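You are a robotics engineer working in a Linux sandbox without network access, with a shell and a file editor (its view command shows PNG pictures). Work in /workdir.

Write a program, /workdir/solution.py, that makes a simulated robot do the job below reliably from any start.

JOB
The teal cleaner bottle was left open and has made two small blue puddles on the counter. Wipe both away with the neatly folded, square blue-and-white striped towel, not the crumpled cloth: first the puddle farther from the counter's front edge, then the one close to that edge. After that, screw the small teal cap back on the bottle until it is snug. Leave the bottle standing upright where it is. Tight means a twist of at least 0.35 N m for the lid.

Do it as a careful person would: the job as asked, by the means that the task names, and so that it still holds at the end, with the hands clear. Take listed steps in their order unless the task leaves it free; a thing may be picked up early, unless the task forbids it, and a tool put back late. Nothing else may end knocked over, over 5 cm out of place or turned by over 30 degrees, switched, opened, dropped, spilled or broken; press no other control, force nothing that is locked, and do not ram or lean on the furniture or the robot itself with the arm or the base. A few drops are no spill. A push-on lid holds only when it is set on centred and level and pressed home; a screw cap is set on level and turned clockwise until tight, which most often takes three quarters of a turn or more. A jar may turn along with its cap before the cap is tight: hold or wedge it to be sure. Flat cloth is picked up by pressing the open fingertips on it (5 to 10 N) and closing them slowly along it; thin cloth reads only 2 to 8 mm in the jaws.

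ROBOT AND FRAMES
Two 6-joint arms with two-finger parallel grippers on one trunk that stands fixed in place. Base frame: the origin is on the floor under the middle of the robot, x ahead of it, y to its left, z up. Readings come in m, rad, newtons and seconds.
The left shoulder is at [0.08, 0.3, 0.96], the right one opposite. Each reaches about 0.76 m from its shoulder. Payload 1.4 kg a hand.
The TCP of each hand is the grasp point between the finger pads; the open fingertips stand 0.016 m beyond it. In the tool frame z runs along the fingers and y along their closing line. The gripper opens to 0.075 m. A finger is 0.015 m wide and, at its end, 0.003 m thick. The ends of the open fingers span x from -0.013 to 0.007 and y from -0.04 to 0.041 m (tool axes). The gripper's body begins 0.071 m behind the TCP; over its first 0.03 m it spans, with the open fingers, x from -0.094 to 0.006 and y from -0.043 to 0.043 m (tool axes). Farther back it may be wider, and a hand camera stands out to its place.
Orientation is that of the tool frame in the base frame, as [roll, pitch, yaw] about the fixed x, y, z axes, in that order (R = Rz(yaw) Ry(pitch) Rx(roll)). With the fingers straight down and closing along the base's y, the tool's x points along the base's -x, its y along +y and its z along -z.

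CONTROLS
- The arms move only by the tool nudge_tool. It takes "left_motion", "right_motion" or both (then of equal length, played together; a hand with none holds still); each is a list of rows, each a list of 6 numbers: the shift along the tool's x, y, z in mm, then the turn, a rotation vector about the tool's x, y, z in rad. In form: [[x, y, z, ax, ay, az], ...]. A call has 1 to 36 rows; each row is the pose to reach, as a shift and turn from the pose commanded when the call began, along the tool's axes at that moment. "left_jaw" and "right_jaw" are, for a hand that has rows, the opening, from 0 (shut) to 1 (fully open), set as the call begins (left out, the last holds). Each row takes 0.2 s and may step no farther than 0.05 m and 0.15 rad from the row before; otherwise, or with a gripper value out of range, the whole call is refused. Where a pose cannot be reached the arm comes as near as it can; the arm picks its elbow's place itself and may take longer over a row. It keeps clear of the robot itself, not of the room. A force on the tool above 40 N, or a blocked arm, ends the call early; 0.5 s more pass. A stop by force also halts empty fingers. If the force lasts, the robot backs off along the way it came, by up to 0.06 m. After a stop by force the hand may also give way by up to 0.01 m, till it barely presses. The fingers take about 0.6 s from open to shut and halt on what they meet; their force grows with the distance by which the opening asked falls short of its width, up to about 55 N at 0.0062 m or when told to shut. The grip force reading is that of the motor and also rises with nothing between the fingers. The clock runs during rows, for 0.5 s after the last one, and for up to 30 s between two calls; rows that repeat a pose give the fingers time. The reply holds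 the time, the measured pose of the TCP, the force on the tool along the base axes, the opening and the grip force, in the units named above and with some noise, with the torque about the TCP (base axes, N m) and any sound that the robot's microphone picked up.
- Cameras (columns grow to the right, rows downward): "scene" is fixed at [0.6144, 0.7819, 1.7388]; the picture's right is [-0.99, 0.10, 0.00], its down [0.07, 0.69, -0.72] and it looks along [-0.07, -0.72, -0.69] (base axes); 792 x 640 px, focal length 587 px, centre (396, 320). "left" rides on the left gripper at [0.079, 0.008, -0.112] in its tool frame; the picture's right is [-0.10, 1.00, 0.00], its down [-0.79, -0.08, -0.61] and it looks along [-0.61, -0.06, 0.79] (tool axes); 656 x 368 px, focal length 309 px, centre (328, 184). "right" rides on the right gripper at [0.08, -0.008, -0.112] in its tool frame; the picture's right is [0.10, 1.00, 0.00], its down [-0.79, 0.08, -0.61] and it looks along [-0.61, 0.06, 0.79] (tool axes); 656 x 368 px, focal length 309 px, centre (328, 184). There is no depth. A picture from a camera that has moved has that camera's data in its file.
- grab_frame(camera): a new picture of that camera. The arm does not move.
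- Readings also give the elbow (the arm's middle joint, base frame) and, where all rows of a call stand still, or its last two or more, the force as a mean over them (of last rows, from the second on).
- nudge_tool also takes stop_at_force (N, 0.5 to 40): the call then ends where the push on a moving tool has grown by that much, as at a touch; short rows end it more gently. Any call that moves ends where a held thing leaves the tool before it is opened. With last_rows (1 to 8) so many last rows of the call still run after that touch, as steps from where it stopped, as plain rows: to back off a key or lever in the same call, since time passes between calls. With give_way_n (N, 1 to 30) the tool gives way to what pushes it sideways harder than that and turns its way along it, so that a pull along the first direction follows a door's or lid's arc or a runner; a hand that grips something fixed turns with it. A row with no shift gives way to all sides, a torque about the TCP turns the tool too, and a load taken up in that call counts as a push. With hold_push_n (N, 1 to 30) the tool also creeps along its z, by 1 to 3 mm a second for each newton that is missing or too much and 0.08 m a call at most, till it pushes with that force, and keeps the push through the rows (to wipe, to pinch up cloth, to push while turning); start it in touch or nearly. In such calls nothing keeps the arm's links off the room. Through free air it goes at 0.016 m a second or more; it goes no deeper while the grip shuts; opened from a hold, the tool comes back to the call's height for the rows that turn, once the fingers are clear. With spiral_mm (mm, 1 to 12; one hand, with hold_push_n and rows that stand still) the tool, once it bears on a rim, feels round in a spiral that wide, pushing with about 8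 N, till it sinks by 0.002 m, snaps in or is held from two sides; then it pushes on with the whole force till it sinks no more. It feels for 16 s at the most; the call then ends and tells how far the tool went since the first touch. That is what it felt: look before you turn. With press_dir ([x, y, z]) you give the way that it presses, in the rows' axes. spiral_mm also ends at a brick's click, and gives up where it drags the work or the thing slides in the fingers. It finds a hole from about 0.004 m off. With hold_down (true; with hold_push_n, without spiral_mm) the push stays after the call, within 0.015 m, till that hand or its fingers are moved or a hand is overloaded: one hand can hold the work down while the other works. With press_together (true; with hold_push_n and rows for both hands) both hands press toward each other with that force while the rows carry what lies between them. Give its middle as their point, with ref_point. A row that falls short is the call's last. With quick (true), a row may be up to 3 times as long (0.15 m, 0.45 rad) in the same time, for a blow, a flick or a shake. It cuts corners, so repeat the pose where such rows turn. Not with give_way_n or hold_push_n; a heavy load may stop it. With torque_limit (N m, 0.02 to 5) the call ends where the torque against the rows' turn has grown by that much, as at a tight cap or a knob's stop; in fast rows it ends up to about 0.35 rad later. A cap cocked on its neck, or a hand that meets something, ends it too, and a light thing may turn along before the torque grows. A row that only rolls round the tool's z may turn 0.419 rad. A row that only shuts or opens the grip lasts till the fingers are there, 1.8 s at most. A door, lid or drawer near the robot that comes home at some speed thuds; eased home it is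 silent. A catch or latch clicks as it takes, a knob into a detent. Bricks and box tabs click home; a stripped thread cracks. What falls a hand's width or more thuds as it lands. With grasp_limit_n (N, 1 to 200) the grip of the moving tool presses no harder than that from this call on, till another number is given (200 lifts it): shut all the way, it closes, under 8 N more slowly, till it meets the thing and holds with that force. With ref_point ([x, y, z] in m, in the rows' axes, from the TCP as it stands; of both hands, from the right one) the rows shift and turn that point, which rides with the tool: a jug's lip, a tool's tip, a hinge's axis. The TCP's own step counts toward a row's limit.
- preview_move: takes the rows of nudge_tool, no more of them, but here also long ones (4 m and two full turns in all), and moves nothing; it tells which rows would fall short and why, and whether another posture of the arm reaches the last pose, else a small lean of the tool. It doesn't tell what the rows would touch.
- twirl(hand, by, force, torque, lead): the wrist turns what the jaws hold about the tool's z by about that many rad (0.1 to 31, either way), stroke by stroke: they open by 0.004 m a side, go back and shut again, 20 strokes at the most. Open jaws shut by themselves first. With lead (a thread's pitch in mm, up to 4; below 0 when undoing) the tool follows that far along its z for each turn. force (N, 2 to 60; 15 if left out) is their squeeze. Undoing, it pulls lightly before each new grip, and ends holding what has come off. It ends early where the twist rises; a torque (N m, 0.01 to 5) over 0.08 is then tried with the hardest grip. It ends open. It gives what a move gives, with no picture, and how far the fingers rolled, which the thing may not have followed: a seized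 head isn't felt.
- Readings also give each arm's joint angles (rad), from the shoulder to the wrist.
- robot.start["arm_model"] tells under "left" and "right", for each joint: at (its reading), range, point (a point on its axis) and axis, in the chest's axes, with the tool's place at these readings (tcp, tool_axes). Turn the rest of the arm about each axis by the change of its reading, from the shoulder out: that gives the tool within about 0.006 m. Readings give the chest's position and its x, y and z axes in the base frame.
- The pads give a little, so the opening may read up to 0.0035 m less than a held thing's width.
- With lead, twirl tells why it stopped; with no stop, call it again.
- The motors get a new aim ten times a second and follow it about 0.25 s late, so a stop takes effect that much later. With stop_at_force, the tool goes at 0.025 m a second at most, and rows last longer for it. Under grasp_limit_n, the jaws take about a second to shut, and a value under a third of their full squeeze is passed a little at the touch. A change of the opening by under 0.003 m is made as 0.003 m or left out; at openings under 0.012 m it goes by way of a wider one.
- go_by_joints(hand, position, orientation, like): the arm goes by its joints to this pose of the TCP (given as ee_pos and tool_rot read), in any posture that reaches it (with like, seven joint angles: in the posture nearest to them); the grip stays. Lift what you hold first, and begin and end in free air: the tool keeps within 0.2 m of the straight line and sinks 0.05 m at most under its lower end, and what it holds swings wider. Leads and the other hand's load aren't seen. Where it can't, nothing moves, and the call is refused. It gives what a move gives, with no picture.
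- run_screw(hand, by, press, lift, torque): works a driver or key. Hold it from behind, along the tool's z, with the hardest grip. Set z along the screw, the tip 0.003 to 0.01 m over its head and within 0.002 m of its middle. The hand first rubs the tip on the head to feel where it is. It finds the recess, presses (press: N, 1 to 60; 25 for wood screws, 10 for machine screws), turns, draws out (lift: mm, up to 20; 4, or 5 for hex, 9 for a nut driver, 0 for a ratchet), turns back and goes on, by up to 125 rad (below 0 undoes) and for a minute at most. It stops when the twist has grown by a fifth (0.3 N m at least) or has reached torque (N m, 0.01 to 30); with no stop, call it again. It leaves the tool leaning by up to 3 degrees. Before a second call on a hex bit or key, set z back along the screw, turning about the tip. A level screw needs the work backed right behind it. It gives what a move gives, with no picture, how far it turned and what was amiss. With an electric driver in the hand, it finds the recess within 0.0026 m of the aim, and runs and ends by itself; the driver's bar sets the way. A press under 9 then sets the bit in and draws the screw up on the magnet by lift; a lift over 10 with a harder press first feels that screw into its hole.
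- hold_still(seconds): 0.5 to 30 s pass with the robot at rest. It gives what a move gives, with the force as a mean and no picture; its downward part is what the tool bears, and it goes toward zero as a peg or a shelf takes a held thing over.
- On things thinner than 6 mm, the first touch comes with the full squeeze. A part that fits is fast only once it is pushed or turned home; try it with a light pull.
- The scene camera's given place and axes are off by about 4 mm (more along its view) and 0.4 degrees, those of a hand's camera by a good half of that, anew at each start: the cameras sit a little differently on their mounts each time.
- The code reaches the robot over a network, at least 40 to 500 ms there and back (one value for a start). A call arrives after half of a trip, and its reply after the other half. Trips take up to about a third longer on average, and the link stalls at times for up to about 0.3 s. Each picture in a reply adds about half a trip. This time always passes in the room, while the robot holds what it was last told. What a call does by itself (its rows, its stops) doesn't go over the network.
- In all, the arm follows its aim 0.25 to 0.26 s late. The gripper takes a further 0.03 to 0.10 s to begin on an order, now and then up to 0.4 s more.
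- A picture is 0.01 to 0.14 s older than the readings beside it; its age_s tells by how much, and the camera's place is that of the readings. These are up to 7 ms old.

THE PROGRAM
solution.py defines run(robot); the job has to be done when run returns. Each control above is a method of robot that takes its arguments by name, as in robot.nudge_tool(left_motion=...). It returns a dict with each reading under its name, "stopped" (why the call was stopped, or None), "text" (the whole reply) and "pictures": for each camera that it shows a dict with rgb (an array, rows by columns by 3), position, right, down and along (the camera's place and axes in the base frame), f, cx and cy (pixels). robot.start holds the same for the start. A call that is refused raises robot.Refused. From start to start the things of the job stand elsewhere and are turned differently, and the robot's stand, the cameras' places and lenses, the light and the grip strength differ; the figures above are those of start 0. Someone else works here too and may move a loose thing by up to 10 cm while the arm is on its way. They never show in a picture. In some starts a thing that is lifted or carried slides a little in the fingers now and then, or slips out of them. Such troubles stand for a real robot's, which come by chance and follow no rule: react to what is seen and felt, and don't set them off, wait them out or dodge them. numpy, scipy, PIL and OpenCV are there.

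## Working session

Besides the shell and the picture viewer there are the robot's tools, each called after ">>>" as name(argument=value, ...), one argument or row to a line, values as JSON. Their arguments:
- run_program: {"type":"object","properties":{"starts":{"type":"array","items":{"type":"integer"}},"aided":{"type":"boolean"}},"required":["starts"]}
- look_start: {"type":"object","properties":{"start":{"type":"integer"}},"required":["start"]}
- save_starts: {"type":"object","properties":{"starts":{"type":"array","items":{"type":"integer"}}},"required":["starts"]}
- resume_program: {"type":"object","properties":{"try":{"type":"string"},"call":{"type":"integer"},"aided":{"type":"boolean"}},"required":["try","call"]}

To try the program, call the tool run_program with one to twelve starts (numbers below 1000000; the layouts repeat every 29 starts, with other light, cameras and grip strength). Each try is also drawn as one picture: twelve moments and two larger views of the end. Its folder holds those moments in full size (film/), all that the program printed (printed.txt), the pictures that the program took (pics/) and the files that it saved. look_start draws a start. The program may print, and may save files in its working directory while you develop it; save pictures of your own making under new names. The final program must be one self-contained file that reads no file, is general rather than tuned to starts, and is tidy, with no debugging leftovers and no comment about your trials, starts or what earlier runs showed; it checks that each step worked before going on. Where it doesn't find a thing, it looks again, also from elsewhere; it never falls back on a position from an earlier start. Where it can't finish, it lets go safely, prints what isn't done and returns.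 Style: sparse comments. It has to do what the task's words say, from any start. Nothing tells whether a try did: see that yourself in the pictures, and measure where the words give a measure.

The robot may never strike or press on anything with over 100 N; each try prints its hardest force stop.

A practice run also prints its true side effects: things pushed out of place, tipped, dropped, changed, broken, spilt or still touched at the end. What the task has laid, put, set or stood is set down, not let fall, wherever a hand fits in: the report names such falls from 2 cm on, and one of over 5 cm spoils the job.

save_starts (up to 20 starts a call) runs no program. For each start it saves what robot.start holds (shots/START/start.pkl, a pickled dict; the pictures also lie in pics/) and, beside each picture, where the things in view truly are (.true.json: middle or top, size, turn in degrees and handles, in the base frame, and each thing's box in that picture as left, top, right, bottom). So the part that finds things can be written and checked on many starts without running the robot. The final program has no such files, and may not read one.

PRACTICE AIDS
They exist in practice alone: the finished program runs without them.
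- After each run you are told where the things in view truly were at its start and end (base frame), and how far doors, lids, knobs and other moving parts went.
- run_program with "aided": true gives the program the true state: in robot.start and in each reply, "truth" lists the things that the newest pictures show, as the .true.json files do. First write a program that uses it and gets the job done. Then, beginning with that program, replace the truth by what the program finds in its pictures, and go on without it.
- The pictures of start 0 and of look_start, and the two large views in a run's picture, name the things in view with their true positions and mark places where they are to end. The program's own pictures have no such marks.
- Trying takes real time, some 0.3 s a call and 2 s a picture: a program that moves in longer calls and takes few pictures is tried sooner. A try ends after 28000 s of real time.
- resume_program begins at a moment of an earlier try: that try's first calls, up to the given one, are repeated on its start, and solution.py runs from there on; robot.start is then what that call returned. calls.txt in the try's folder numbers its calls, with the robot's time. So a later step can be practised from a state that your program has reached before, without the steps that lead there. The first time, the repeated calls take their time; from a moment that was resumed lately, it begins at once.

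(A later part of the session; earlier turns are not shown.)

```bash
sed -n 420,980p /workdir/solution.py
```

```text
            rows = [np.r_[R.T @ (a - p) * 1000, rotvec(R.T @ A)].tolist() for a, A in part]
            if jaw is not None:
                options[f"{self.side}_jaw"] = float(np.clip(jaw / JAW_SPAN, 0, 1))
            reply = self.link.call("nudge_tool", **{f"{self.side}_motion": rows}, **options)
            self.sent = part[-1]
            self.adrift |= "out of reach" in reply["text"]
            if reply["stopped"] or "would meet" in reply["text"]:
                self.sent, self.adrift = self.read_pose(), True
                return True
        return False

    def spaced(self, waypoints, step=0.035, turn=0.12):
        """Joint vectors from the commanded ones through the waypoints, close enough to be rows."""
        path, a = [], self.sent_angles()
        for b in waypoints:
            places = [self.fk(a + (b - a) * t) for t in np.linspace(0, 1, 5)]
            longest = max(max(norm(p1 - p0) / step, norm(rotvec(R1 @ R0.T)) / turn)
                          for (p0, R0), (p1, R1) in zip(places, places[1:]))
            n = int(max(4 * longest, abs(b[2] - a[2]) / (3.5 * step))) + 1
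            path += [a + (b - a) * (k + 1) / n for k in range(n)]
            a = b
        return path

    def reaches(self, p, R, bend=0.3):
        q = self.ik(p, R)
        return q is not None and q[2] >= bend

    def solve(self, p, R, seed=None):
        """Joint readings for a pose, or for one close to it."""
        q = self.ik(p, R, self.angles() if seed is None else seed)
        q = self.ik(p, R, strict=False) if q is None else q
        if norm(self.fk(q + self.offsets)[0] - p) > 0.025:
            raise Trouble(f"the {self.side} hand cannot reach {np.round(p, 2)}")
        return q

    def swing(self, p, R, step=0.035, **options):
        return self.send(self.spaced([self.solve(p, R)], step), **options)

    def line(self, start, end):
        (a, A), (b, B) = start, end
        turn = rotvec(B @ A.T)
        n = int(max(norm(b - a) / 0.03, norm(turn) / 0.11)) + 1
        path, q = [], self.angles()
        for t in np.arange(1, n + 1) / n:
            q = self.ik(a + (b - a) * t, rot(turn * t) @ A, q, strict=False)
            path.append(q)
        return path

    def move(self, p, R=None, step=0.035, **options):
        here = self.fk(self.sent_angles() + self.offsets)
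        return self.send(self.spaced(self.line(here, (p, here[1] if R is None else R)), step), **options)

    def shift(self, by, rows=4, turn=(0, 0, 0), **options):
        """Moves the command on from where it is, so that the lag of the joints carries over."""
        q = self.sent_angles()
        p, R = self.fk(q + self.offsets)
        end = self.ik(p + by, rot(turn) @ R, q, strict=False)
        return self.send(self.spaced([q + (end - q) * (k + 1) / rows for k in range(rows)]), **options)

    def settle(self, p, R, point=np.zeros(3), flat=0.001, upright=0.003, tries=7):
        """Brings a point of the tool to p against the joints' friction."""
        for _ in range(tries):
            at, turned = self.pose()
            miss, turn = p - at - turned @ point, rotvec(R @ turned.T)
            if norm(miss[:2]) < flat and abs(miss[2]) < upright and norm(turn) < rad(2):
                return True
            self.shift(miss * [1, 1, 0.7], turn=turn * 0.6 * (norm(turn) > rad(1)))
        return False

    def load(self, q, push, drag=np.zeros(3)):
        """The command that presses down, and drags, with these forces from the joint angles q."""
        return q + (drag - push * UP) @ self.jacobian(q)[:3] / self.STIFFNESS

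    def grip(self, opening, force=None):
        options = {} if force is None else {"grasp_limit_n": force}
        self.send([self.sent_angles()] * 5, jaw=opening, **options)
        return self.get("grip_width")

    def anchor(self, p, R):
        """An absolute move, after which the commanded pose is known exactly."""
        p, R = self.fk(self.solve(p, R))
        self.link.call("go_by_joints", hand=self.side, position=p.tolist(),
                       orientation=Rotation.from_matrix(R).as_euler("xyz").tolist())
        self.sent, self.adrift = (p, R), False


class Link:
    def __init__(self, robot):
        self.robot = robot
        self.start = self.reading = robot.start

    def call(self, name, **arguments):
        try:
            self.reading = getattr(self.robot, name)(**arguments)
        except self.robot.Refused as refusal:
            raise Trouble(f"a move was refused ({refusal})") from None
        return self.reading

    def picture(self, camera):
        return self.robot.grab_frame(camera=camera)["pictures"][camera]


def bottle_mesh():
    z = np.unique(np.r_[BOTTLE_PROFILE[:, 0], np.arange(0.014, NECK_TOP, 0.008)].round(4))
    a, b, n = (np.interp(z, BOTTLE_PROFILE[:, 0], column)[:, None] for column in BOTTLE_PROFILE.T[1:])
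    angle = np.linspace(0, 2 * np.pi, 48, endpoint=False)
    r = (np.abs(np.cos(angle)) ** n + np.abs(np.sin(angle)) ** n) ** (-1 / n)
    mesh = np.stack([a * r * np.cos(angle), b * r * np.sin(angle), z[:, None] + 0 * r], -1)
    mesh = np.concatenate([mesh[:1] * [0.95, 0.95, 1], mesh, mesh[-1:] * [0.97, 0.97, 1]])
    return mesh, unit(np.cross(np.roll(mesh, -1, 1) - np.roll(mesh, 1, 1), np.gradient(mesh, axis=0)))


BOTTLE_MESH, BOTTLE_NORMALS = bottle_mesh()


def bottle_shape(view, near, capped=False):
    """The bottle's outline as a function of foot and yaw, for poses near the given one; labels are left out."""
    facing = np.sum(((view.pos - near[:3]) @ rot(UP * near[3]) - BOTTLE_MESH) * BOTTLE_NORMALS, -1)
    i, j = np.nonzero(facing * np.roll(facing, -1, 1) < 0)
    k, m = np.nonzero(facing[:-1, ::2] * facing[1:, ::2] < 0)
    a, b = (np.r_[i, k], np.r_[j, 2 * m]), (np.r_[i, k + 1], np.r_[(j + 1) % facing.shape[1], 2 * m])
    t = (facing[a] / (facing[a] - facing[b]))[:, None]
    points, normals = (M[a] * (1 - t) + M[b] * t for M in (BOTTLE_MESH, BOTTLE_NORMALS))
    label = (np.abs(points[:, 0]) < 0.04) & (points[:, 2] > 0.012) & (points[:, 2] < 0.115)
    keep = np.flatnonzero(~label & (points[:, 2] < 0.222))
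    cells = view.project(near[:3] + points[keep] @ rot(UP * near[3]).T) * norm(view.pos - near[:3]) / view.f // 0.006
    keep = keep[np.unique(cells, axis=0, return_index=True)[1]]  # evenly spread, however steep the view
    top, radius = (SEATED + CAP_H / 2, CAP_R) if capped else (0.0, NECK_R)

    def shape(x):
        R = rot(UP * (x[3] if len(x) > 3 else near[3]))
        at = x[:3] + points[keep] @ R.T
        uv = view.project(at)
        rim = outline(view, x[:3] + (NECK_TOP + top - 0.01) * UP, UP, radius, 0.01, {"top": 0.9})
        outward = unit(view.project(at + 1e-4 * normals[keep] @ R.T) - uv)
        return np.vstack([uv, rim[0][::2]]), np.vstack([outward, rim[1][::2]])

    return shape


def fit_bottle(view, guess, reach, yaws, capped=False):
    """The bottle's foot and yaw, and the share of its outline that the picture bears out."""
    rough = []
    for yaw in yaws:
        score, foot = search_outline(view, bottle_shape(view, np.r_[guess, yaw], capped), guess, reach)
        rough.append((score, np.r_[foot, yaw]))
    best = (0.0, None)
    for score, x in sorted(rough, key=lambda item: -item[0])[:5]:
        for _ in range(3):
            x, share = fit_outline(view, bottle_shape(view, x, capped), x, np.array([0.03, 0.03, 0.004, 0.3]),
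                                   prior=np.r_[x[:2], COUNTER, x[3]])
        if share > best[0] and abs(x[2] - COUNTER) < 0.028:
            best = (share, x)
    return best[::-1]


def teal_patches(view):
    mask = cv2.morphologyEx((view.teal & (view.hidden == 0)).astype(np.uint8), cv2.MORPH_OPEN, np.ones((3, 3)))
    _, _, stats, centres = cv2.connectedComponentsWithStats(mask)
    return [(stats[k, cv2.CC_STAT_AREA], centres[k]) for k in 1 + np.argsort(-stats[1:, cv2.CC_STAT_AREA])]


def within_reach(p):
    return 0.25 < p[0] < 0.85 and abs(p[1]) < 0.6


def find_bottle(view):
    for area, centre in teal_patches(view)[:3]:
        middle = view.on_level(centre, COUNTER + 0.14)
        if within_reach(middle) and area * (norm(middle - view.pos) / view.f) ** 2 > 0.0025:
            pose, share = fit_bottle(view, middle - 0.14 * UP, 0.07, rad(np.arange(0, 180, 15)))
            if share > 0.35:
                return pose
    return None


def hide_bottle(view, pose):
    mesh = (pose[:3] + BOTTLE_MESH @ rot(UP * pose[3]).T)
    for rings in (mesh[:-7], mesh[-8:]):
        view.hide(rings.reshape(-1, 3), grow=3)


def teal_rise(view, top):
    """How far the teal reaches over the bare neck's top, in a picture taken from the side."""
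    toward = unit((view.pos - top) * [1, 1, 0])
    rises, across = np.arange(-0.03, 0.06, 0.001), np.linspace(-0.03, 0.03, 21)
    points = (np.r_[top[:2], COUNTER + NECK_TOP] + CAP_R * toward
              + rises[:, None, None] * UP + across[:, None] * np.cross(UP, toward))
    teal = view.sample(view.tint, view.project(points)) > 0.5
    return rises[0] + 0.001 * np.sum(teal.sum(1) >= 5)


def find_cap(view):
    """The cap on the counter, or else a teal patch that may be a piece of it."""
    piece = None
    for area, centre in teal_patches(view)[:8]:
        guess = view.on_level(centre, COUNTER + CAP_H / 2)
        if within_reach(guess) and 1e-4 < area * (norm(guess - view.pos) / view.f) ** 2 < 3e-3:
            place = locate(view, cap_shape(view, STANDING_CAP), guess, 0.025)
            if place is not None:
                return view.on_level(view.project(place), guess[2])
            piece = guess if piece is None else piece
    return piece


class Plan:
    """The counter from above at one height, with its colour taken as white."""

    CELL = 0.002
    X, Y = np.arange(0.2, 0.9, CELL), np.arange(-0.55, 0.65, CELL)

    def __init__(self, view, z=COUNTER):
        self.view = view
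        self.points = np.stack(np.meshgrid(self.X, self.Y, [z], indexing="ij"), -1)[:, :, 0]
        uv = view.project(self.points).astype(np.float32)
        image = cv2.GaussianBlur(cv2.remap(view.img, uv, None, cv2.INTER_LINEAR), (0, 0), 0.8)
        self.seen = view.inside(uv) & (cv2.remap(view.hidden, uv, None, cv2.INTER_NEAREST) == 0)
        pixels = image[self.seen & (self.points[..., 0] > 0.5)]
        if len(pixels) < 500:
            pixels = image.reshape(-1, 3)
        low, high = np.percentile(pixels.min(1), [40, 80])
        bright, burnt = image[..., 0] > 232, image.min(2) > 240
        image /= np.median(pixels[(pixels.min(1) >= low) & (pixels.min(1) <= high)], 0) + 1
        self.r, self.g, self.b = image.transpose(2, 0, 1)
        self.blue = (self.b - self.r) / (self.b + self.r + 0.05)
        self.glare = bright & (self.r > 1.05) & (burnt | (self.blue > 0.06))  # a lamp's reflection can pass for blue
        navy = (self.blue > 0.22) & (self.g < 0.78 * self.b) & (self.b > 0.25) & self.seen
        self.cloth = cv2.morphologyEx(navy.astype(np.uint8), cv2.MORPH_CLOSE, disc(5))
        self.things = self.cloth | (self.g > 0.9 * self.b) & (self.r < 0.62 * self.g)

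    def edge(self, contrast=0.06):
        """The x of the counter's front edge."""
        pale = cv2.GaussianBlur(np.minimum(self.b, 1) + 2 * np.minimum(self.blue, 0), (0, 0), 1.0)
        seen = self.seen[6:] & self.seen[:-6]
        step = np.clip(pale[6:] - pale[:-6], -0.2, 0.2) * seen
        x = self.X[3:-3]
        score = step.sum(1) / np.maximum(seen.sum(1), 100) * (x < 0.62)
        if score.max() < contrast:
            return None
        deepest = x[score > max(0.05, 0.45 * score.max())].max()
        peak = (x > deepest - 0.02) * np.maximum(score, 0) ** 4
        found = peak @ x / peak.sum() - 0.008  # the rounded rim is shaded
        # From the front, it is the lower rim of the slab that stands out.
        return found + max(found - self.view.pos[0], 0) * SLAB / (self.view.pos[2] - COUNTER)

    def towel(self, edge):
        """The middle of the striped square and the heading of its stripes."""
        seen = (self.seen & (self.points[..., 0] > edge)).astype(np.float32)
        evidence = seen * (2.0 * self.cloth - 1).astype(np.float32)
        u, v = np.mgrid[-75:76, -75:76] * self.CELL
        yaws, scores = rad(np.arange(0, 90, 3)), []
        for yaw in yaws:
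            reach = np.maximum(np.abs(u * np.cos(yaw) + v * np.sin(yaw)), np.abs(v * np.cos(yaw) - u * np.sin(yaw)))
            inner = (reach < TOWEL_SIDE / 2).astype(np.float32)
            kernel = inner - ((reach > TOWEL_SIDE / 2 + 0.006) & (reach < TOWEL_SIDE / 2 + 0.03))
            match, total, shown = (cv2.filter2D(layer, -1, k, borderType=cv2.BORDER_CONSTANT)
                                   for layer, k in ((evidence, kernel), (seen, np.abs(kernel)), (seen, inner)))
            scores.append(match / (total + 1000) * (shown > 0.45 * inner.sum()))
        score, best_yaw = np.max(scores, 0), yaws[np.argmax(scores, 0)]
        gx, gy = np.gradient(self.blue)
        while score.max() > 0.55:
            peak = np.unravel_index(score.argmax(), score.shape)
            distance = norm(self.points - self.points[peak], axis=-1)
            stripes = (gy - 1j * gx)[(distance < 0.065) & (cv2.erode(seen, disc(3)) > 0)] ** 2
            # A crumpled cloth has stripes too, but not straight ones.
            if abs(stripes.sum()) > 0.92 * np.abs(stripes).sum():
                along = np.angle(stripes.sum()) / 2
                across = heading(along + np.pi / 2)
                # The white stripe on the side away from the camera passes for counter.
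                middle = self.points[peak] + 0.015 * across * (across @ unit(self.points[peak] - self.view.pos))
                return middle[:2], along + wrap(best_yaw[peak] - along, np.pi / 2)
            score[distance < 0.1] = 0
        return None

    def wet(self):
        pale_blue = (self.blue > 0.09) & (self.g > 0.74 * self.b) & (self.g < 0.97 * self.b) & (self.b > 0.45)
        mask = pale_blue & self.seen & ~self.glare & (cv2.dilate(self.things, disc(7)) == 0)
        return cv2.morphologyEx(mask.astype(np.uint8), cv2.MORPH_OPEN, disc(1))

    def streaks(self):
        """Blue traces too thin or faint to count as wet."""
        other = cv2.dilate(cv2.dilate(self.things, disc(6)) | self.glare | ~self.seen | (self.b < 0.45), disc(5))
        return (cv2.morphologyEx(self.blue, cv2.MORPH_TOPHAT, disc(4)) > 0.03) & (self.blue > 0.02) & (other == 0)

    def puddles(self, edge):
        """The middles of the blue patches on the counter's front part, the largest first."""
        mask = cv2.morphologyEx(self.wet(), cv2.MORPH_CLOSE, disc(4))
        mask[(self.X < edge + 0.005) | (self.X > edge + 0.33)] = 0
        _, labels, stats, _ = cv2.connectedComponentsWithStats(mask)
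        areas = stats[:, cv2.CC_STAT_AREA] * self.CELL ** 2
        bare = (np.abs(self.blue) < 0.08) & (self.b > 0.45)
        found = []
        for k in np.argsort(-areas):
            if k and 6e-4 < areas[k] < 6e-3:
                patch = (labels == k).astype(np.uint8)
                around = (cv2.dilate(patch, disc(10)) > cv2.dilate(patch, disc(3))) & self.seen
                points = self.points[patch > 0][:, :2]
                narrow, wide = np.sqrt(np.linalg.eigvalsh(np.cov(points.T)))
                # Unlike a blue thing, a puddle lets nearly all of the counter's blue through.
                if (bare[around].sum() > 0.8 * around.sum() and wide < 3 * narrow
                        and np.median(self.b[patch > 0]) > 0.82 * np.median(self.b[around])):
                    found.append(points.mean(0))
        return found


class Room:
    """Both arms, what is known of the counter, and safe ways and views over it."""

    def __init__(self, robot):
        self.link = Link(robot)
        self.left, self.right = Hand(self.link, "left"), Hand(self.link, "right")
        self.edge = None
        self.bottle = None

    def gaps(self, p, R, opening):
        """How far a hand is from the counter and from the bottle."""
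        hull = p + hand_hull(opening) @ R.T
        counter = np.maximum((self.edge or 0.28) - hull[:, 0], hull[:, 2] - COUNTER).min()
        if self.bottle is None:
            return np.array([counter, 1.0])
        skin = BOTTLE_MESH[::2, ::3].reshape(-1, 3) * [1, 1, 1.07]
        skin = self.bottle[:3] + skin @ rot(UP * self.bottle[3]).T
        faces = [ConvexHull(part).equations for part in (hull[:24], hull[24:])]
        return np.array([counter, min((skin @ f[:, :3].T + f[:, 3]).max(1).min() for f in faces)])

    def clear(self, hand, path):
        poses = [hand.fk(q + hand.offsets) for q in path]
        places = np.array([p for p, _ in poses])
        gaps = np.array([self.gaps(p, R, hand.get("grip_width")) for p, R in poses])
        wanted = np.minimum(*(gaps[k] - 0.003 + 0.2 * norm(places - places[k], axis=1)[:, None] for k in (0, -1)))
        return np.all(gaps >= np.minimum(wanted, 0.035))

    def travel(self, hand, p, R, step=0.035):
        def detours(q):
            at, turned = hand.fk(q + hand.offsets)
            for back, up in ((0, 0), (0, 0.05), (0.08, 0.03), (0.16, 0.05), (0, 0.15), (0.12, 0.15), (0.05, 0.3)):
                via = hand.ik(at + up * UP - back * heading(yaw_of(turned)), turned, q)
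                if via is not None:
                    yield back + up, via

        start, goal = hand.sent_angles(), hand.solve(p, R)
        ways = [(a + b, [first, second]) for a, first in detours(start) for b, second in detours(goal)]
        ways += [(a + b + 1, [first, hand.solve(*hand.rest_pose()), second])
                 for a, first in detours(start) for b, second in detours(goal)]
        for _, vias in sorted(ways, key=lambda way: way[0]):
            path = hand.spaced(vias + [goal], step)
            if self.clear(hand, [start] + path):
                if hand.send(path):
                    raise Trouble(f"the {hand.side} arm was stopped on its way")
                return
        raise Trouble(f"the {hand.side} arm has no clear way")

    def rest(self, hand, swing=0.0):
        p, R = hand.rest_pose(swing)
        if norm(hand.sent_angles() - hand.solve(p, R)) > 0.03:
            self.travel(hand, p, R)
        if hand.adrift:
            hand.anchor(p, R)

    def rest_both(self):
        self.rest(self.left)
        self.rest(self.right)

    def scene(self):
        view = View(self.link.picture("scene"))
        view.arms = [self.left, self.right]
        return view

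    def overlook(self, hand, target, apart=0.2):
        """A picture from the hand, raised in front of the counter."""
        yaw, distance = hand.bearing(target)
        room = ((self.edge or 0.28) - 0.07 - hand.shoulder[0]) / np.cos(yaw)
        radius = max(0.18, min(distance - apart, room, 0.4))
        self.travel(hand, np.r_[hand.shoulder, 1.10] + radius * heading(yaw), aim(yaw, rad(62)))
        return hand.look(level=True)

    def lookouts(self, hands):
        """Views of the counter from one place after another; only the given hands are moved for them."""
        yield self.scene()
        for swing in (0.9, -0.7):
            for hand in hands:
                self.rest(hand, swing * np.sign(hand.shoulder[1]))
            yield self.scene()
        for y in (0.0, 0.25):
            for hand in hands:
                yield self.overlook(hand, [0.6, y * np.sign(hand.shoulder[1])])
                self.rest(hand)

    def find(self, name, finder, hands=None):
        for moved, view in enumerate(self.lookouts(hands or (self.left, self.right))):
            found = finder(view)
            if found is not None:
                if moved:
                    self.rest_both()
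                return found
        raise Trouble(f"{name} was not found")

    def plan(self, view, z=COUNTER):
        for hand in view.arms:
            hand.cover(view)
        if self.bottle is not None:
            hide_bottle(view, self.bottle)
        return Plan(view, z)

    def survey(self):
        for hand in (self.left, self.right):
            hand.look(self.link.start["pictures"][hand.side], level=True)
        for hand in (self.left, self.right):
            p, R = hand.pose()
            hand.anchor(p - [0.05, 0, 0], R)
            hand.swing(*hand.rest_pose())
        self.edge = self.find("the counter's edge", lambda view: self.plan(view).edge(contrast=0.125))
        self.bottle = self.find("the bottle", find_bottle)


class Wiping:
    """The left fingertips press on the towel and slide it over each puddle."""

    PRESS, SPREAD = 8.0, 0.05

    def __init__(self, room):
        self.room, self.hand = room, room.left
        self.home = self.towel = self.puddles = None
        self.wiped = 0

    def towel_in(self, view):
        return self.room.plan(view, COUNTER + TOWEL_H / 2).towel(self.room.edge)

    def find_puddles(self):
        """Both puddles, the one farther from the edge first."""
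        seen = []

        def both(view):
            for puddle in self.room.plan(view).puddles(self.room.edge)[:2]:
                if all(norm(puddle - other) > 0.06 for other in seen):
                    seen.append(puddle)
            return sorted(seen[:2], key=lambda puddle: -puddle[0]) if len(seen) > 1 else None

        return self.room.find("one of the puddles", both)

    def look(self):
        """Raises the hand clear and finds the towel again; gives the hand's picture."""
        if self.towel is None:
            self.towel = self.room.find("the towel", self.towel_in)
        view = self.room.overlook(self.hand, self.towel[0] - [0.02, 0.07])
        self.towel = self.room.find("the towel", self.towel_in, [self.hand])
        return view

    def remains(self, puddle, view):
        """The wet area at a puddle's place, and that of streaks where the towel may have pushed them."""
        areas, seen = np.zeros(2), False
        for view in itertools.chain([view], self.room.lookouts([self.hand])):
            plan = self.room.plan(view)
            away = (plan.points[..., :2] - puddle) * [1, np.sign(puddle[1] - self.towel[0][1])]
            near = (norm(away, axis=-1) < 0.065) & (plan.points[..., 0] > self.room.edge)
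            swept = np.all(np.abs(away - [0, 0.045]) < [0.045, 0.085], -1)
            areas = np.maximum(areas, [plan.wet()[near].sum(), plan.streaks()[swept].sum()])
            seen = seen | (plan.seen & ~plan.glare)[near]
            if seen.mean() > 0.85:
                return areas * plan.CELL ** 2
        raise Trouble("the place of a puddle cannot be seen")

    def poses(self, route, turn):
        """Poses along the route, as central on the towel as the arm reaches; the pads only bite when steep."""
        legs = [np.linspace(a, b, int(norm(b - a) / 0.012) + 1, endpoint=False) for a, b in zip(route, route[1:])]
        middles = np.vstack(legs + route[-1:])
        middles = np.c_[middles, np.full(len(middles), COUNTER + TOWEL_H)]
        yaws = self.hand.bearing(middles.mean(0))[0] + turn * np.linspace(-0.5, 0.5, len(middles))
        for back, pitch in ((0, 56), (0, 52), (0.01, 50), (0.02, 49), (0.03, 49), (0.04, 48), (0.05, 48), (0.06, 47)):
            poses = [(m - back * heading(yaw) - aim(yaw, rad(pitch)) @ FINGERTIP, aim(yaw, rad(pitch)))
                     for m, yaw in zip(middles, yaws)]
            p, R = max(poses, key=lambda pose: self.hand.bearing(pose[0])[1])
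            if self.hand.reaches(p, R, bend=0.4):
                break
        return poses

    @staticmethod
    def above(p, R):
        return p + 0.035 * UP - 0.025 * heading(yaw_of(R)), R

    def route(self, puddle, beyond, home):
        """The fingertips' way. The towel lags behind them, so they overshoot at both ends."""
        middle = self.towel[0]
        if puddle is None:
            return [middle, home + 0.3 * np.clip(home - middle, -0.03, 0.03)]
        x = np.clip(puddle[0] + 0.02, self.room.edge + 0.085, home[0] - 0.025)
        way = puddle[1] - middle[1]
        strokes = puddle[1] + 0.11 * way + np.sign(way) * np.array([0.0, -0.05, beyond])
        end = home - [0, 0.11 * way]
        return [middle] + [np.array([x, y]) for y in (middle[1], *strokes, end[1])] + [end]

    def slide(self, puddle=None, beyond=0.0):
        """Takes the towel to and fro over the puddle, if one is given, and back to its place."""
        hand, (middle, yaw) = self.hand, self.towel
        home, home_yaw = self.home or self.towel
        poses = self.poses(self.route(puddle, beyond, home), np.clip(wrap(home_yaw - yaw, np.pi), -0.5, 0.5))
        p, R = poses[0]
        self.room.travel(hand, *self.above(p, R))
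        now = self.towel_in(self.room.scene())
        if now is not None and 0.035 < norm(now[0] - middle) < 0.16:
            self.towel = now
            return
        hand.move(p + 0.005 * UP, R, step=0.012, jaw=self.SPREAD)
        q = hand.solve(p, R)
        hand.send(hand.spaced([hand.load(q, push) for push in np.r_[0:self.PRESS:5j, self.PRESS]]))
        if hand.pose()[0][2] > p[2] - 0.65 * TOWEL_H:  # any lower, the fingertips are on the bare counter
            self.towel = self.home = home, home_yaw
            q = self.drag(poses, q)
        hand.send(hand.spaced([hand.load(q, push) for push in np.r_[self.PRESS:0:4j]]))
        hand.move(*self.above(*hand.pose()), step=0.015)
        hand.grip(JAW_SPAN)

    def drag(self, poses, q):
        """Follows the poses, pressing, while the fingertips stay on the towel; gives the last joint angles."""
        hand = self.hand
        top = hand.pose()[0][2]
        sink = min(top - poses[0][0][2], 0.015) * UP
        for i in range(1, len(poses), 6):
            path = []
            for (before, _), (p, R) in zip(poses[i - 1:], poses[i:i + 6]):
                q = hand.ik(p + sink, R, q, strict=False)
                path.append(hand.load(q, self.PRESS, 0.25 * self.PRESS * unit(p - before + 1e-6 * UP)))
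            if hand.send(hand.spaced(path, step=0.016)) or hand.pose()[0][2] < top - 0.009:
                return hand.angles()
        return q

    def wipe(self, puddle):
        for attempt in range(5):
            self.slide(puddle, beyond=0.03 + 0.012 * min(attempt, 2))
            wet, streaks = self.remains(puddle, self.look())
            if wet < 4e-5 and (streaks < 2e-5 or attempt > 1):
                return
        raise Trouble("a puddle still shows")

    def in_place(self):
        return self.home is None or (norm(self.towel[0] - self.home[0]) < 0.02
                                     and abs(wrap(self.towel[1] - self.home[1], np.pi)) < rad(12))

    def put_back(self):
        for _ in range(4):
            if self.in_place():
                return
            self.slide()
            self.look()
        raise Trouble("the towel would not go back to its place")

    def finish(self):
        self.puddles = self.puddles or self.find_puddles()
        self.look()
        for puddle in self.puddles[self.wiped:]:
            self.wipe(puddle)
            self.wiped += 1
        self.put_back()

    def back_off(self):
        self.room.rest_both()


class Capping:
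    """The right hand, nearly level, sets the cap on and turns it about the upright; the left holds the bottle."""
```

```bash
sed -n 980,1580p /workdir/solution.py
```

```text
    STEEP, FLAT, DIP = rad(11), rad(5), rad(7)
    GRIPPED = np.array([-0.003, 0.0, -0.004])  # the cap's middle in a fresh grip, in tool axes
    TOOL_UP = np.array([-1.0, 0.0, 0.0])  # of a level hand

    def __init__(self, room):
        self.room, self.hand, self.holder = room, room.right, room.left
        self.fresh_grip(self.FLAT)
        self.spot = self.top = self.home = None
        self.yaw = self.dip = self.engaged = 0.0
        self.most_lift = 6.3
        self.steep = self.on = self.tight = self.holding = False

    def fresh_grip(self, pitch):
        self.held, self.slant = self.GRIPPED, rot([0.0, pitch, 0.0])

    @staticmethod
    def has_cap(hand):
        return 0.034 < hand.get("grip_width") < 0.044

    def cap_in(self, view):
        bottle = find_bottle(view)
        if bottle is not None:
            self.room.bottle = bottle
        hide_bottle(view, self.room.bottle)
        return find_cap(view)

    def grasp_pose(self, cap, yaw, pitch):
        R = aim(yaw, pitch)
        p = cap - R @ self.GRIPPED
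        return np.r_[p[:2], max(p[2], COUNTER - 0.001 - (R @ FINGERTIP)[2])], R

    def grasps(self, cap, hands, pitches, yaws):
        """Reachable grasps, the one with most room beside the bottle and under the camera first."""
        found = []
        for hand, pitch, yaw, opening in itertools.product(hands, pitches, yaws, (0.066, 0.053)):
            p, R = self.grasp_pose(cap, yaw, pitch)
            camera = p + hand_hull(opening)[-8:] @ R.T
            under = np.maximum(self.room.edge - camera[:, 0], camera[:, 2] - COUNTER).min()
            beside = min(self.room.gaps(p + up * UP, R, opening)[1] for up in (0, 0.06))
            if under > -0.002 and beside > -0.006 and hand.reaches(p, R) and hand.reaches(p + 0.03 * UP, R):
                score = min(beside, 0.015) + 0.6 * min(under, 0.018) + 0.1 * opening - 0.003 * abs(yaw)
                found.append((score, hand, yaw, pitch, opening))
        return [grasp[1:] for grasp in sorted(found, key=lambda grasp: -grasp[0])]

    def level_pitch(self):
        """The steepest of the level grasps from which the arm still dips the cap over the neck."""
        radial = self.hand.bearing(self.room.bottle)[0]
        over = self.room.bottle[:3] + (NECK_TOP + 0.04) * UP + 0.025 * heading(radial)
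        return next((pitch for pitch in np.linspace(self.STEEP, self.FLAT, 4)
                     if self.hand.reaches(over, aim(radial, pitch + self.DIP), bend=0.5)), self.FLAT)

    def level_grasps(self, cap):
        return self.grasps(cap, [self.hand], [self.level_pitch()], rad(np.arange(-30, 31, 6)))

    def grasp_for(self, cap, level):
        grasps = self.level_grasps(cap) if level else []
        grasps = grasps or self.grasps(cap, [self.hand, self.holder], rad([55, 46, 39]), rad(np.arange(-70, 71, 10)))
        if not grasps:
            raise Trouble("the cap cannot be reached")
        return grasps[0]

    def view_of(self, cap, hand, yaw, pitch, back, up, gap):
        p, R = cap - back * heading(yaw) + up * UP, aim(yaw, pitch)
        while hand.bearing(p)[1] > 0.4 and not hand.reaches(p, R, bend=0.6):
            p = p - 0.01 * heading(hand.bearing(p)[0])
        while self.room.gaps(p, R, hand.get("grip_width"))[1] < gap:
            p = p + 0.005 * unit((cap - self.room.bottle[:3]) * [1, 1, 0])
        self.room.travel(hand, p, R)
        return hand.look(level=True)

    def inspect(self, cap, hand):
        """Measures the cap, the bottle and the counter's edge in one picture."""
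        room = self.room
        view = self.view_of(cap, hand, 0.4 * hand.bearing(cap)[0], rad(62), 0.14, 0.1, 0.04)
        bottle, share = fit_bottle(view, room.bottle[:3], 0.03, [room.bottle[3]])
        edge = Plan(view).edge()
        if edge is not None and abs(edge - room.edge) < 0.035:
            room.edge = edge
        place = locate(view, cap_shape(view, STANDING_CAP), cap, 0.035)
        if place is None:
            return None
        place = view.on_level(view.project(place), cap[2])
        # The view from afar errs alike for the cap and the bottle.
        feet = [room.bottle[:3] + (place - cap) * (norm(place - cap) < 0.025)]
        if share > 0.1:
            feet.append(view.on_level(view.project(bottle[:3]), COUNTER))
        room.bottle[:2] = np.mean([foot for foot in feet if norm((foot - feet[0])[:2]) < 0.035], 0)[:2]
        return place

    def take(self, cap, level):
        """Tries to pick the cap off the counter; gives the hand and its pitch, or None if the cap is not there."""
        hand = self.hand if cap[1] < 0.15 else self.holder
        hand.grip(0.066)
        cap = self.inspect(cap, hand)
        if cap is None:
            return None
        chosen, yaw, pitch, opening = self.grasp_for(cap, level)
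        if chosen is not hand:
            self.room.rest(hand)
            hand = chosen
        hand.grip(opening)
        view = self.view_of(cap, hand, yaw, max(pitch, rad(40)), 0.05, 0.06, 0.008)
        place = locate(view, cap_shape(view, STANDING_CAP), cap, 0.025)
        if place is None:
            return None
        cap = np.r_[place[:2], (place[2] + 2 * cap[2]) / 3]
        p, R = self.spot = self.grasp_pose(cap - 0.003 * heading(yaw), yaw, pitch)
        self.steep = pitch > self.STEEP
        hand.move(p + 0.04 * UP, R, step=0.02)
        hand.settle(p + 0.035 * UP, R, flat=0.002, upright=0.01, tries=2)
        hand.move(p + 0.004 * UP, R, step=0.01)
        hand.settle(p, R, flat=0.0015, upright=0.0025, tries=5)
        if hand.pose()[0][2] < p[2] + 0.008:
            hand.grip(0.0, 25)
        if not self.has_cap(hand):
            hand.grip(opening)
        hand.move(p + 0.05 * UP - 0.005 * heading(yaw), R, step=0.012)
        return hand, pitch

    def lay_down(self, hand, p, R):
        self.room.travel(hand, p + 0.04 * UP, R, step=0.025)
        hand.move(p + 0.004 * UP, R, step=0.01)
        hand.settle(p - 0.002 * UP, R, flat=0.004, upright=0.003, tries=3)
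        hand.grip(0.055)
        hand.move(p + 0.06 * UP, R, step=0.015)

    def put_down(self):
        for hand in (self.hand, self.holder):
            if self.has_cap(hand):
                self.lay_down(hand, *self.spot)
                self.room.rest(hand)

    def bring_forward(self, hand, pitch):
        """Sets the cap down by the edge, where the camera under a level hand hangs clear of the counter."""
        sites = [np.array([self.room.edge + 0.065, y, COUNTER + CAP_H / 2]) for y in np.arange(-0.4, 0.16, 0.02)]
        for site in sorted(sites, key=lambda site: norm(site - hand.pose()[0])):
            p, R = self.grasp_pose(site, hand.bearing(site)[0], pitch)
            if (norm(site[:2] - self.room.bottle[:2]) > 0.12 and self.room.gaps(p, R, 0.055)[1] > 0.03
                    and hand.reaches(p, R, bend=0.6) and self.level_grasps(site)):
                return self.lay_down(hand, p, R)
        raise Trouble("there is no room for the cap by the edge")

    def seek(self, level):
        self.room.rest_both()
        for view in self.room.lookouts((self.holder, self.hand)):
            cap = self.cap_in(view)
            if cap is not None:
                self.room.rest_both()
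                taken = self.take(cap, level)
                if taken:
                    return taken
                self.room.rest_both()
        raise Trouble("the cap was not found")

    def fetch(self):
        misses = 0
        for _ in range(6):
            hand, pitch = self.seek(level=misses % 3 < 2)
            if not self.has_cap(hand):
                misses += 1
            elif self.steep:
                self.bring_forward(hand, pitch)
                misses = 0
            else:
                self.fresh_grip(pitch)
                return
        raise Trouble("the cap could not be picked up")

    def pose(self, centre, yaw):
        R = aim(yaw, self.dip) @ self.slant
        return centre - R @ self.held, R

    def centre(self):
        p, R = self.hand.pose()
        return p + R @ self.held

    def settle(self, centre, yaw, **options):
        return self.hand.settle(centre, self.pose(centre, yaw)[1], self.held, **options)

    def headings(self, top, rise=0.012):
        """The headings, from low to high, from which the hand can work the cap."""
        yaws = self.hand.bearing(top)[0] + rad(np.arange(-44, 45, 4))
        return [yaw for yaw in yaws if self.hand.reaches(*self.pose(top + rise * UP, yaw), bend=0.5)]

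    def sweep(self, top):
        yaws = self.headings(top)
        if len(yaws) < 3:
            raise Trouble("the bottle's top is out of reach")
        return yaws[0], yaws[-1]

    def sight(self, neck, reach, level=False):
        """Measures the cap in the fingers and the neck's top in one picture, so that their errors cancel."""
        if not self.has_cap(self.hand):
            raise Trouble("the cap slipped out of the fingers")
        view = self.hand.look(level=level)
        neck = locate(view, neck_shape(view), neck, reach)
        if neck is None:
            raise Trouble("the bottle's neck was not where it had been")
        view.hidden[:] = 0
        p, R = self.hand.pose()
        shape = cap_shape(view, HELD_CAP)
        axis = R @ self.slant.T @ self.TOOL_UP
        fit = np.r_[search_outline(view, shape, self.centre(), 0.015)[1], axis[:2] / axis[2]]
        spread = np.array([0.02, 0.02, 0.02, 0.15, 0.15])
        for _ in range(2):
            fit, share = fit_outline(view, shape, fit, spread, hollow=mouth_shape(view))
        if share > 0.55:
            self.held = R.T @ (fit[:3] - p)
            self.slant = rot(np.cross(R.T @ unit(UP + np.r_[fit[3:], 0]), self.TOOL_UP))
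        return neck

    def hook(self, neck, ahead):
        """Lets the cap's dipped far edge down behind the neck and draws it back until the near edge drops too."""
        forward = heading(self.yaw)
        self.settle(neck + ahead * forward + 0.035 * UP, self.yaw, flat=0.001, upright=0.003, tries=5)
        before = 1.0
        for _ in range(18):
            centre = self.centre()
            height = centre[2] - neck[2]
            if height < 0.019:
                return True
            resting = height < 0.0255 or height < 0.029 and before - height < 0.0007
            ahead, before = ahead - 0.0013 * resting, height
            if ahead < -0.007 or not self.has_cap(self.hand):
                break
            aside = np.clip((neck + ahead * forward - centre)[:2], -0.003, 0.003)
            self.hand.shift(np.r_[aside, -0.0015 if resting else -0.0035], rows=3)
        return False

    def press_home(self, neck):
        """Levels the cap and presses it down; tells whether it sits on the thread."""
        self.top, self.dip = np.r_[(self.centre() + neck)[:2] / 2, neck[2] + SEATED], 0.0
        self.twist(self.yaw, push=2.0)
        return self.has_cap(self.hand) and abs(self.centre()[2] - self.top[2]) < 0.007

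    def dip_over(self, neck):
        """Chooses the dip, and a heading that leaves room for a long first turn."""
        self.yaw = self.hand.bearing(neck)[0]
        for self.dip in np.linspace(self.DIP, self.DIP / 2, 4):
            yaws = self.headings(neck + 0.005 * heading(self.yaw), rise=0.038)
            if yaws:
                self.yaw = max(self.yaw, yaws[-1] - rad(4) * (len(yaws) < 20))
                return

    def seat(self):
        neck = self.room.bottle[:3] + NECK_TOP * UP
        radial, self.dip = self.hand.bearing(neck)[0], 0.0
        self.room.travel(self.hand, *self.pose(neck + 0.04 * UP - 0.11 * heading(radial), radial), step=0.03)
        self.room.bottle = self.bottle_pose()
        neck = self.sight(self.room.bottle[:3] + NECK_TOP * UP, 0.04, level=True)
        self.hand.move(*self.pose(neck + 0.052 * UP - 0.07 * heading(radial), radial), step=0.025)
        self.hand.move(*self.pose(neck + 0.05 * UP, radial), step=0.025)
        for ahead in (0.004, 0.006, 0.004, 0.008):
            self.dip_over(neck)
            self.hand.move(*self.pose(neck + 0.046 * UP, self.yaw), step=0.02)
            for _ in range(3):
                self.settle(neck + 0.003 * heading(self.yaw) + 0.039 * UP, self.yaw, flat=0.002, upright=0.004, tries=4)
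                before, neck = neck, self.sight(neck, 0.02)
                if norm(neck - before) < 0.004:
                    break
            if self.hook(neck, ahead) and self.press_home(neck):
                self.on, self.engaged = True, 0.0
                self.room.bottle[:2] = self.top[:2]
                if self.home is None:
                    self.home = self.room.bottle.copy()
                return
            self.lift_off(neck)
        raise Trouble("the cap would not go over the neck")

    def lift_off(self, neck):
        for _ in range(5):
            if self.centre()[2] < neck[2] + 0.036:
                self.hand.shift(0.016 * UP)

    def side_view(self):
        view = self.room.overlook(self.holder, self.room.bottle, apart=0.33)
        self.room.rest(self.holder)
        return view

    def bottle_pose(self, turn=0.0, spread=0.3):
        """The bottle's foot and yaw; of the two yaws that look alike, the one nearer to what is expected."""
        expected = self.room.bottle[3] + turn
        yaws = expected + np.arange(-spread, spread + 0.01, 0.3)
        best = (None, 0.0)
        for source in (self.room.scene, self.side_view):
            view = source()
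            fit = fit_bottle(view, self.room.bottle[:3], 0.035, yaws, self.on)
            if fit[1] < 0.4 and not (self.on and self.has_cap(self.hand)):
                fit = find_bottle(view), 0.4
            if fit[0] is not None and fit[1] > best[1]:
                best = fit
            if best[1] > 0.54:
                break
        if best[1] < 0.3:
            raise Trouble("the bottle was lost from view")
        foot = self.centre() if self.on and self.has_cap(self.hand) else best[0]
        return np.r_[foot[:2], COUNTER, expected + wrap(best[0][3] - expected, np.pi)]

    def twist(self, yaw, push=0.0):
        """Swings the hand about the bottle's axis to this heading."""
        path, q = [], None
        for step in np.linspace(self.yaw, yaw, int(abs(yaw - self.yaw) / 0.09) + 2):
            q = self.hand.solve(*self.pose(self.top, step), q)
            path.append(self.hand.load(q, push))
        self.yaw = yaw
        if self.hand.send(self.hand.spaced(path)):
            raise Trouble("the hand was stopped while it turned the cap")

    def relax(self):
        self.yaw = yaw_of(self.hand.pose()[1] @ self.slant.T)
        self.twist(self.yaw)

    def release(self):
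        if self.has_cap(self.hand):
            self.relax()
        self.hand.grip(0.068)
        self.fresh_grip(self.FLAT)

    def regrip(self, yaw):
        if self.has_cap(self.hand):
            self.release()
        self.twist(yaw)
        view = self.hand.look()
        top = locate(view, cap_shape(view, SCREWED_CAP), self.top, 0.015, least=0.2)
        if top is not None and abs(top[2] - self.top[2]) < 0.008:
            self.top = top
        self.settle(self.top, yaw, flat=0.0015, upright=0.002, tries=5)
        self.hand.grip(0.0, 45)
        if not self.has_cap(self.hand):
            raise Trouble("the fingers missed the cap on the bottle")

    def approach(self):
        """Looks at the bottle's top from afar and takes hold of the cap; tells whether it was there."""
        top = self.room.bottle[:3] + (NECK_TOP + SEATED) * UP
        self.yaw, self.dip = self.hand.bearing(top)[0], 0.0
        self.hand.grip(0.068)
        self.fresh_grip(self.FLAT)
        for back, reach in ((0.12, 0.04), (0.06, 0.02)):
            self.room.travel(self.hand, *self.pose(top - back * heading(self.yaw), self.yaw), step=0.025)
            view = self.hand.look(level=True)
            rise = teal_rise(view, top)
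            if rise < 0.009 and not self.tight:
                self.on = False
                return False
            top[2] = COUNTER + NECK_TOP + np.clip(rise - CAP_H / 2, SEATED, PERCHED)
            top = locate(view, cap_shape(view, SCREWED_CAP), top, reach, least=0.3)
            if top is None:
                raise Trouble("the cap was not seen on the bottle")
        self.top, self.room.bottle[:2] = top, top[:2]
        self.on = self.tight or top[2] < COUNTER + NECK_TOP + (SEATED + PERCHED) / 2
        self.hand.move(*self.pose(top, self.yaw), step=0.015)
        self.regrip(self.yaw)
        if not self.on:
            self.lift_off(top - PERCHED * UP)
        elif self.home is None:
            self.home = self.room.bottle.copy()
        return True

    def hold_pose(self, foot, yaw, back=0.02, up=0.0, pitch=STEEP):
        return np.r_[foot[:2], COUNTER + 0.1 + up] - back * heading(yaw), aim(yaw, pitch)

    def hold_headings(self, foot, bend=0.75):
        yaws = self.holder.bearing(foot)[0] + rad(np.arange(-24, 9, 4))
        return [yaw for yaw in yaws if self.holder.reaches(*self.hold_pose(foot, yaw), bend=bend)]

    def holdable(self):
        """Whether the bottle's narrow side faces the left hand, within its reach."""
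        bottle = self.room.bottle
        return any(abs(wrap(bottle[3] - yaw, np.pi)) < rad(5) for yaw in self.hold_headings(bottle))

    def way_into_reach(self):
        """The least shift and turn of the bottle after which the left hand can hold it with ease."""
        bottle = self.room.bottle
        for shift in np.arange(0, 0.35, 0.01):
            foot = bottle[:3] - shift * heading(self.holder.bearing(bottle)[0])
            foot[0] = max(foot[0], min(bottle[0], self.room.edge + 0.08))
            yaws = self.hold_headings(foot, bend=0.95)
            if len(yaws) > 3:
                off = wrap((yaws[0] + yaws[-1]) / 2 - bottle[3], np.pi)
                return foot - bottle[:3], off - np.clip(off, -rad(4), rad(4))
        raise Trouble("the left hand cannot get at the bottle")

    def bear(self, path, lift):
        """Follows joint vectors, pulling the bottle up by its cap. Once the arm is stopped, it pulls less."""
        hand = self.hand
        stopped = hand.send(hand.spaced([hand.load(q, -lift) for q in path]))
        if not self.has_cap(hand):
            raise Trouble("the bottle slipped out of the fingers")
        if stopped:
            self.most_lift = max(lift - 0.6, 2.7)
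            raise Trouble("the arm was stopped while it moved the bottle")

    def carry(self, top, turn):
        """Lifts the bottle just clear of the counter by its cap and sets it down with its top there, turned."""
        hand, start, yaw = self.hand, self.top, self.yaw
        q = hand.solve(*self.pose(start + 0.008 * UP, yaw))
        before, floor = hand.look(), self.centre()[2]
        for lift in np.minimum(np.arange(1.5, self.most_lift + 0.5, 0.6), self.most_lift):
            self.bear([q] * 3, lift)
            if self.centre()[2] > floor + 0.006:
                break
        followed = hand.look().teal.sum() / before.teal.sum()
        if followed < 0.95 and not self.tight:
            self.engaged = 0.0
            self.twist(yaw, push=2.0)
            raise Trouble("the thread had not caught yet")
        n = int(max(norm(top - start) / 0.02, abs(turn) / 0.18)) + 1
        for k in range(n):
            path = []
            for share in (k + np.arange(1, 4) / 3) / n:
                q = hand.solve(*self.pose(start + (top - start) * share + 0.008 * UP, yaw + turn * share), q)
                path.append(q)
            self.top, self.yaw = start + (top - start) * share, yaw + turn * share
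            self.room.bottle = self.room.bottle + np.r_[(top - start)[:2], 0, turn] / n
            self.bear(path, lift)
            lift = min(lift + 50 * (floor + 0.009 - self.centre()[2]), self.most_lift)
        q = hand.solve(*self.pose(top, self.yaw), q)
        hand.send(hand.spaced([hand.load(q, push) for push in np.linspace(-lift, 1.5, 12)], step=0.01))

    def move_bottle(self, shift, turn):
        """Turns the bottle by its cap; it is lifted only if it has to be shifted too."""
        top = self.top + shift
        for _ in range(4):
            (low, high), (end_low, end_high) = self.sweep(self.top), self.sweep(top)
            part = np.clip(turn, end_low - high, end_high - low)
            first, last = max(low, end_low - part), min(high, end_high - part)
            if not first - 0.05 < self.yaw < last + 0.05:
                self.regrip((first + last) / 2)
            if shift.any() and (norm(top - self.top) > 0.012 or not self.tight):
                self.carry(top, part)
            else:
                self.twist(self.yaw + part)
                self.room.bottle[3] += part
            turn -= part
            if abs(turn) < rad(4):
                break
        self.room.bottle = self.bottle_pose()

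    def run_down(self):
        """Turns the cap one-handed. The bottle turns along by degrees, until the left hand can take it."""
        for _ in range(14):
            if self.holdable():
                return
            yaws, bottle_yaw = self.hold_headings(self.room.bottle), self.room.bottle[3]
            if len(yaws) < 3 and self.engaged > rad(95):
                self.move_bottle(*self.way_into_reach())
                continue
            low, high = self.sweep(self.top)
            if self.yaw < low + 0.2:
                self.regrip(high)
            stroke = min(self.yaw - low, np.pi if len(yaws) < 3 else (bottle_yaw - yaws[0]) % np.pi)
            self.twist(self.yaw - stroke, push=3.5)
            self.twist(self.yaw)
            self.room.bottle = self.bottle_pose(-stroke / 2, 0.9)
            dragged = bottle_yaw - self.room.bottle[3]
            self.engaged += (stroke - dragged) * (1.0 if dragged > rad(8) else 0.4)
        raise Trouble("the bottle would not come round for the left hand")

    def hold(self):
        holder, bottle = self.holder, self.room.bottle
        radial = holder.bearing(bottle)[0]
        yaw = radial + np.clip(wrap(bottle[3] - radial, np.pi), rad(-27), rad(11))
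        holder.grip(JAW_SPAN)
        seen = False
        for back, up, pitch in ((0.22, 0.06, 25), (0.16, 0.03, 14)):
            self.room.travel(holder, *self.hold_pose(bottle, yaw, back, up, rad(pitch)))
            fit, share = fit_bottle(holder.look(level=True), bottle[:3], 0.035, [bottle[3]], capped=True)
            if share > 0.3:
                bottle, seen = np.r_[fit[:3], bottle[3]], True
        if not seen:
            raise Trouble("the left hand does not see the bottle")
        p, R = self.hold_pose(bottle, yaw, 0.085)
        holder.move(p, R, step=0.02)
        holder.settle(p, R, flat=0.0015, upright=0.006, tries=4)
        self.holding = True
        holder.shift(0.067 * heading(yaw), rows=8)
        width = holder.grip(0.0, 25)
        if not 0.052 < width < 0.066:
            raise Trouble("the left hand did not get hold of the bottle")
        return yaw

    def unhold(self):
        if self.holding:
            self.holder.grip(JAW_SPAN)
            yaw = yaw_of(self.holder.pose()[1])
            self.holder.shift(-0.11 * heading(yaw) + 0.015 * UP, rows=9)
            self.room.bottle[3] += wrap(yaw - self.room.bottle[3], np.pi)
            self.holding = False

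    def tighten(self, held_from):
        for stroke in range(12):
            low, high = self.sweep(self.top)
            low = max(low, held_from + rad(42))
            if stroke:
                self.regrip(high)
            twists = np.zeros(2)
            while self.yaw > low + 0.03:
                self.twist(max(low, self.yaw - (0.15 if twists[0] < 0.28 else 0.05)), push=2.0)
                twists = np.array([self.hand.get("ft_torque")[2], -self.holder.get("ft_torque")[2]])
                if twists[0] > 0.7 and twists[1] > 0.45 or twists[0] > 0.95:
                    self.tight = True
                    self.relax()
                    return
        raise Trouble("the cap did not get tight")

    def screw(self):
        self.run_down()
        high = self.sweep(self.top)[1]
        if self.yaw < high - 0.1:
            self.regrip(high)
        self.tighten(self.hold())
        self.unhold()
        self.room.rest(self.holder)
        self.room.bottle = self.bottle_pose()

    def way_home(self):
        way = self.home - self.room.bottle
        return np.r_[way[:2], 0], wrap(way[3], 2 * np.pi)

    def in_place(self, distance=0.04, angle=rad(20)):
        return self.home is None or norm(self.way_home()[0]) < distance and abs(self.way_home()[1]) < angle

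    def put_back(self):
        for _ in range(5):
            if self.in_place(0.015, rad(10)):
                break
            if not self.has_cap(self.hand):
                self.approach()
            shift, turn = self.way_home()
            # A turn that is long for its shift is made first, with the bottle standing.
            self.move_bottle(shift * (norm(shift) > max(0.013, abs(turn) / 18)), turn)
        felt = self.room.bottle
        self.recover()
        if norm((self.room.bottle - felt)[:2]) < 0.055:  # the hand on the cap measures better than a view from afar
            self.room.bottle[:2] = felt[:2]
        if not self.in_place():
            raise Trouble("the bottle is not back in its place")

    def finish(self):
        """Goes on from wherever the cap is now."""
        if not self.tight:
            if self.steep:
                self.put_down()
            if not self.has_cap(self.hand) and not (self.spot and self.approach()):
                self.fetch()
            if not self.on:
                self.seat()
            self.screw()
        self.put_back()

    def back_off(self):
        self.unhold()
        neck = self.room.bottle[:3] + NECK_TOP * UP
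        carrying = self.has_cap(self.hand) and not self.on
        if norm(self.centre() - neck) < 0.08:
            if carrying:
                self.lift_off(neck)
            else:
                self.release()
            self.hand.shift(-0.09 * heading(yaw_of(self.hand.pose()[1])), rows=7)
        self.room.rest(self.holder)
        if not carrying:
            self.room.rest(self.hand)

    def recover(self):
        self.back_off()
        self.room.bottle = self.bottle_pose(0.0, 1.5)

    def let_go(self):
        self.back_off()
        self.put_down()


def persist(step, recover, tries=4):
    """Does the step, recovering and trying again after trouble; tells whether it got done."""
    for attempt in range(tries):
        try:
            if attempt:
                recover()
            step()
            return True
        except (Trouble, ValueError, cv2.error) as trouble:
            print(f"Trouble: {trouble}.")
    return False


def run(robot):
    room = Room(robot)
    wiping, capping = Wiping(room), Capping(room)
    if persist(room.survey, lambda: None, tries=2):
        persist(wiping.finish, wiping.back_off)
        persist(wiping.back_off, lambda: None, tries=2)
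    if wiping.wiped == 2:
        persist(capping.finish, capping.recover, tries=10)
        persist(capping.let_go, lambda: None, tries=2)
    undone = [what for what, done in (
        ("wiping the far puddle", wiping.wiped > 0), ("wiping the near puddle", wiping.wiped > 1),
        ("putting the towel back", wiping.in_place()), ("screwing the cap tight", capping.tight),
        ("putting the bottle back", capping.in_place())) if not done]
    print(f"Not done: {', '.join(undone)}." if undone else "Both puddles are wiped and the cap is tight.")
```

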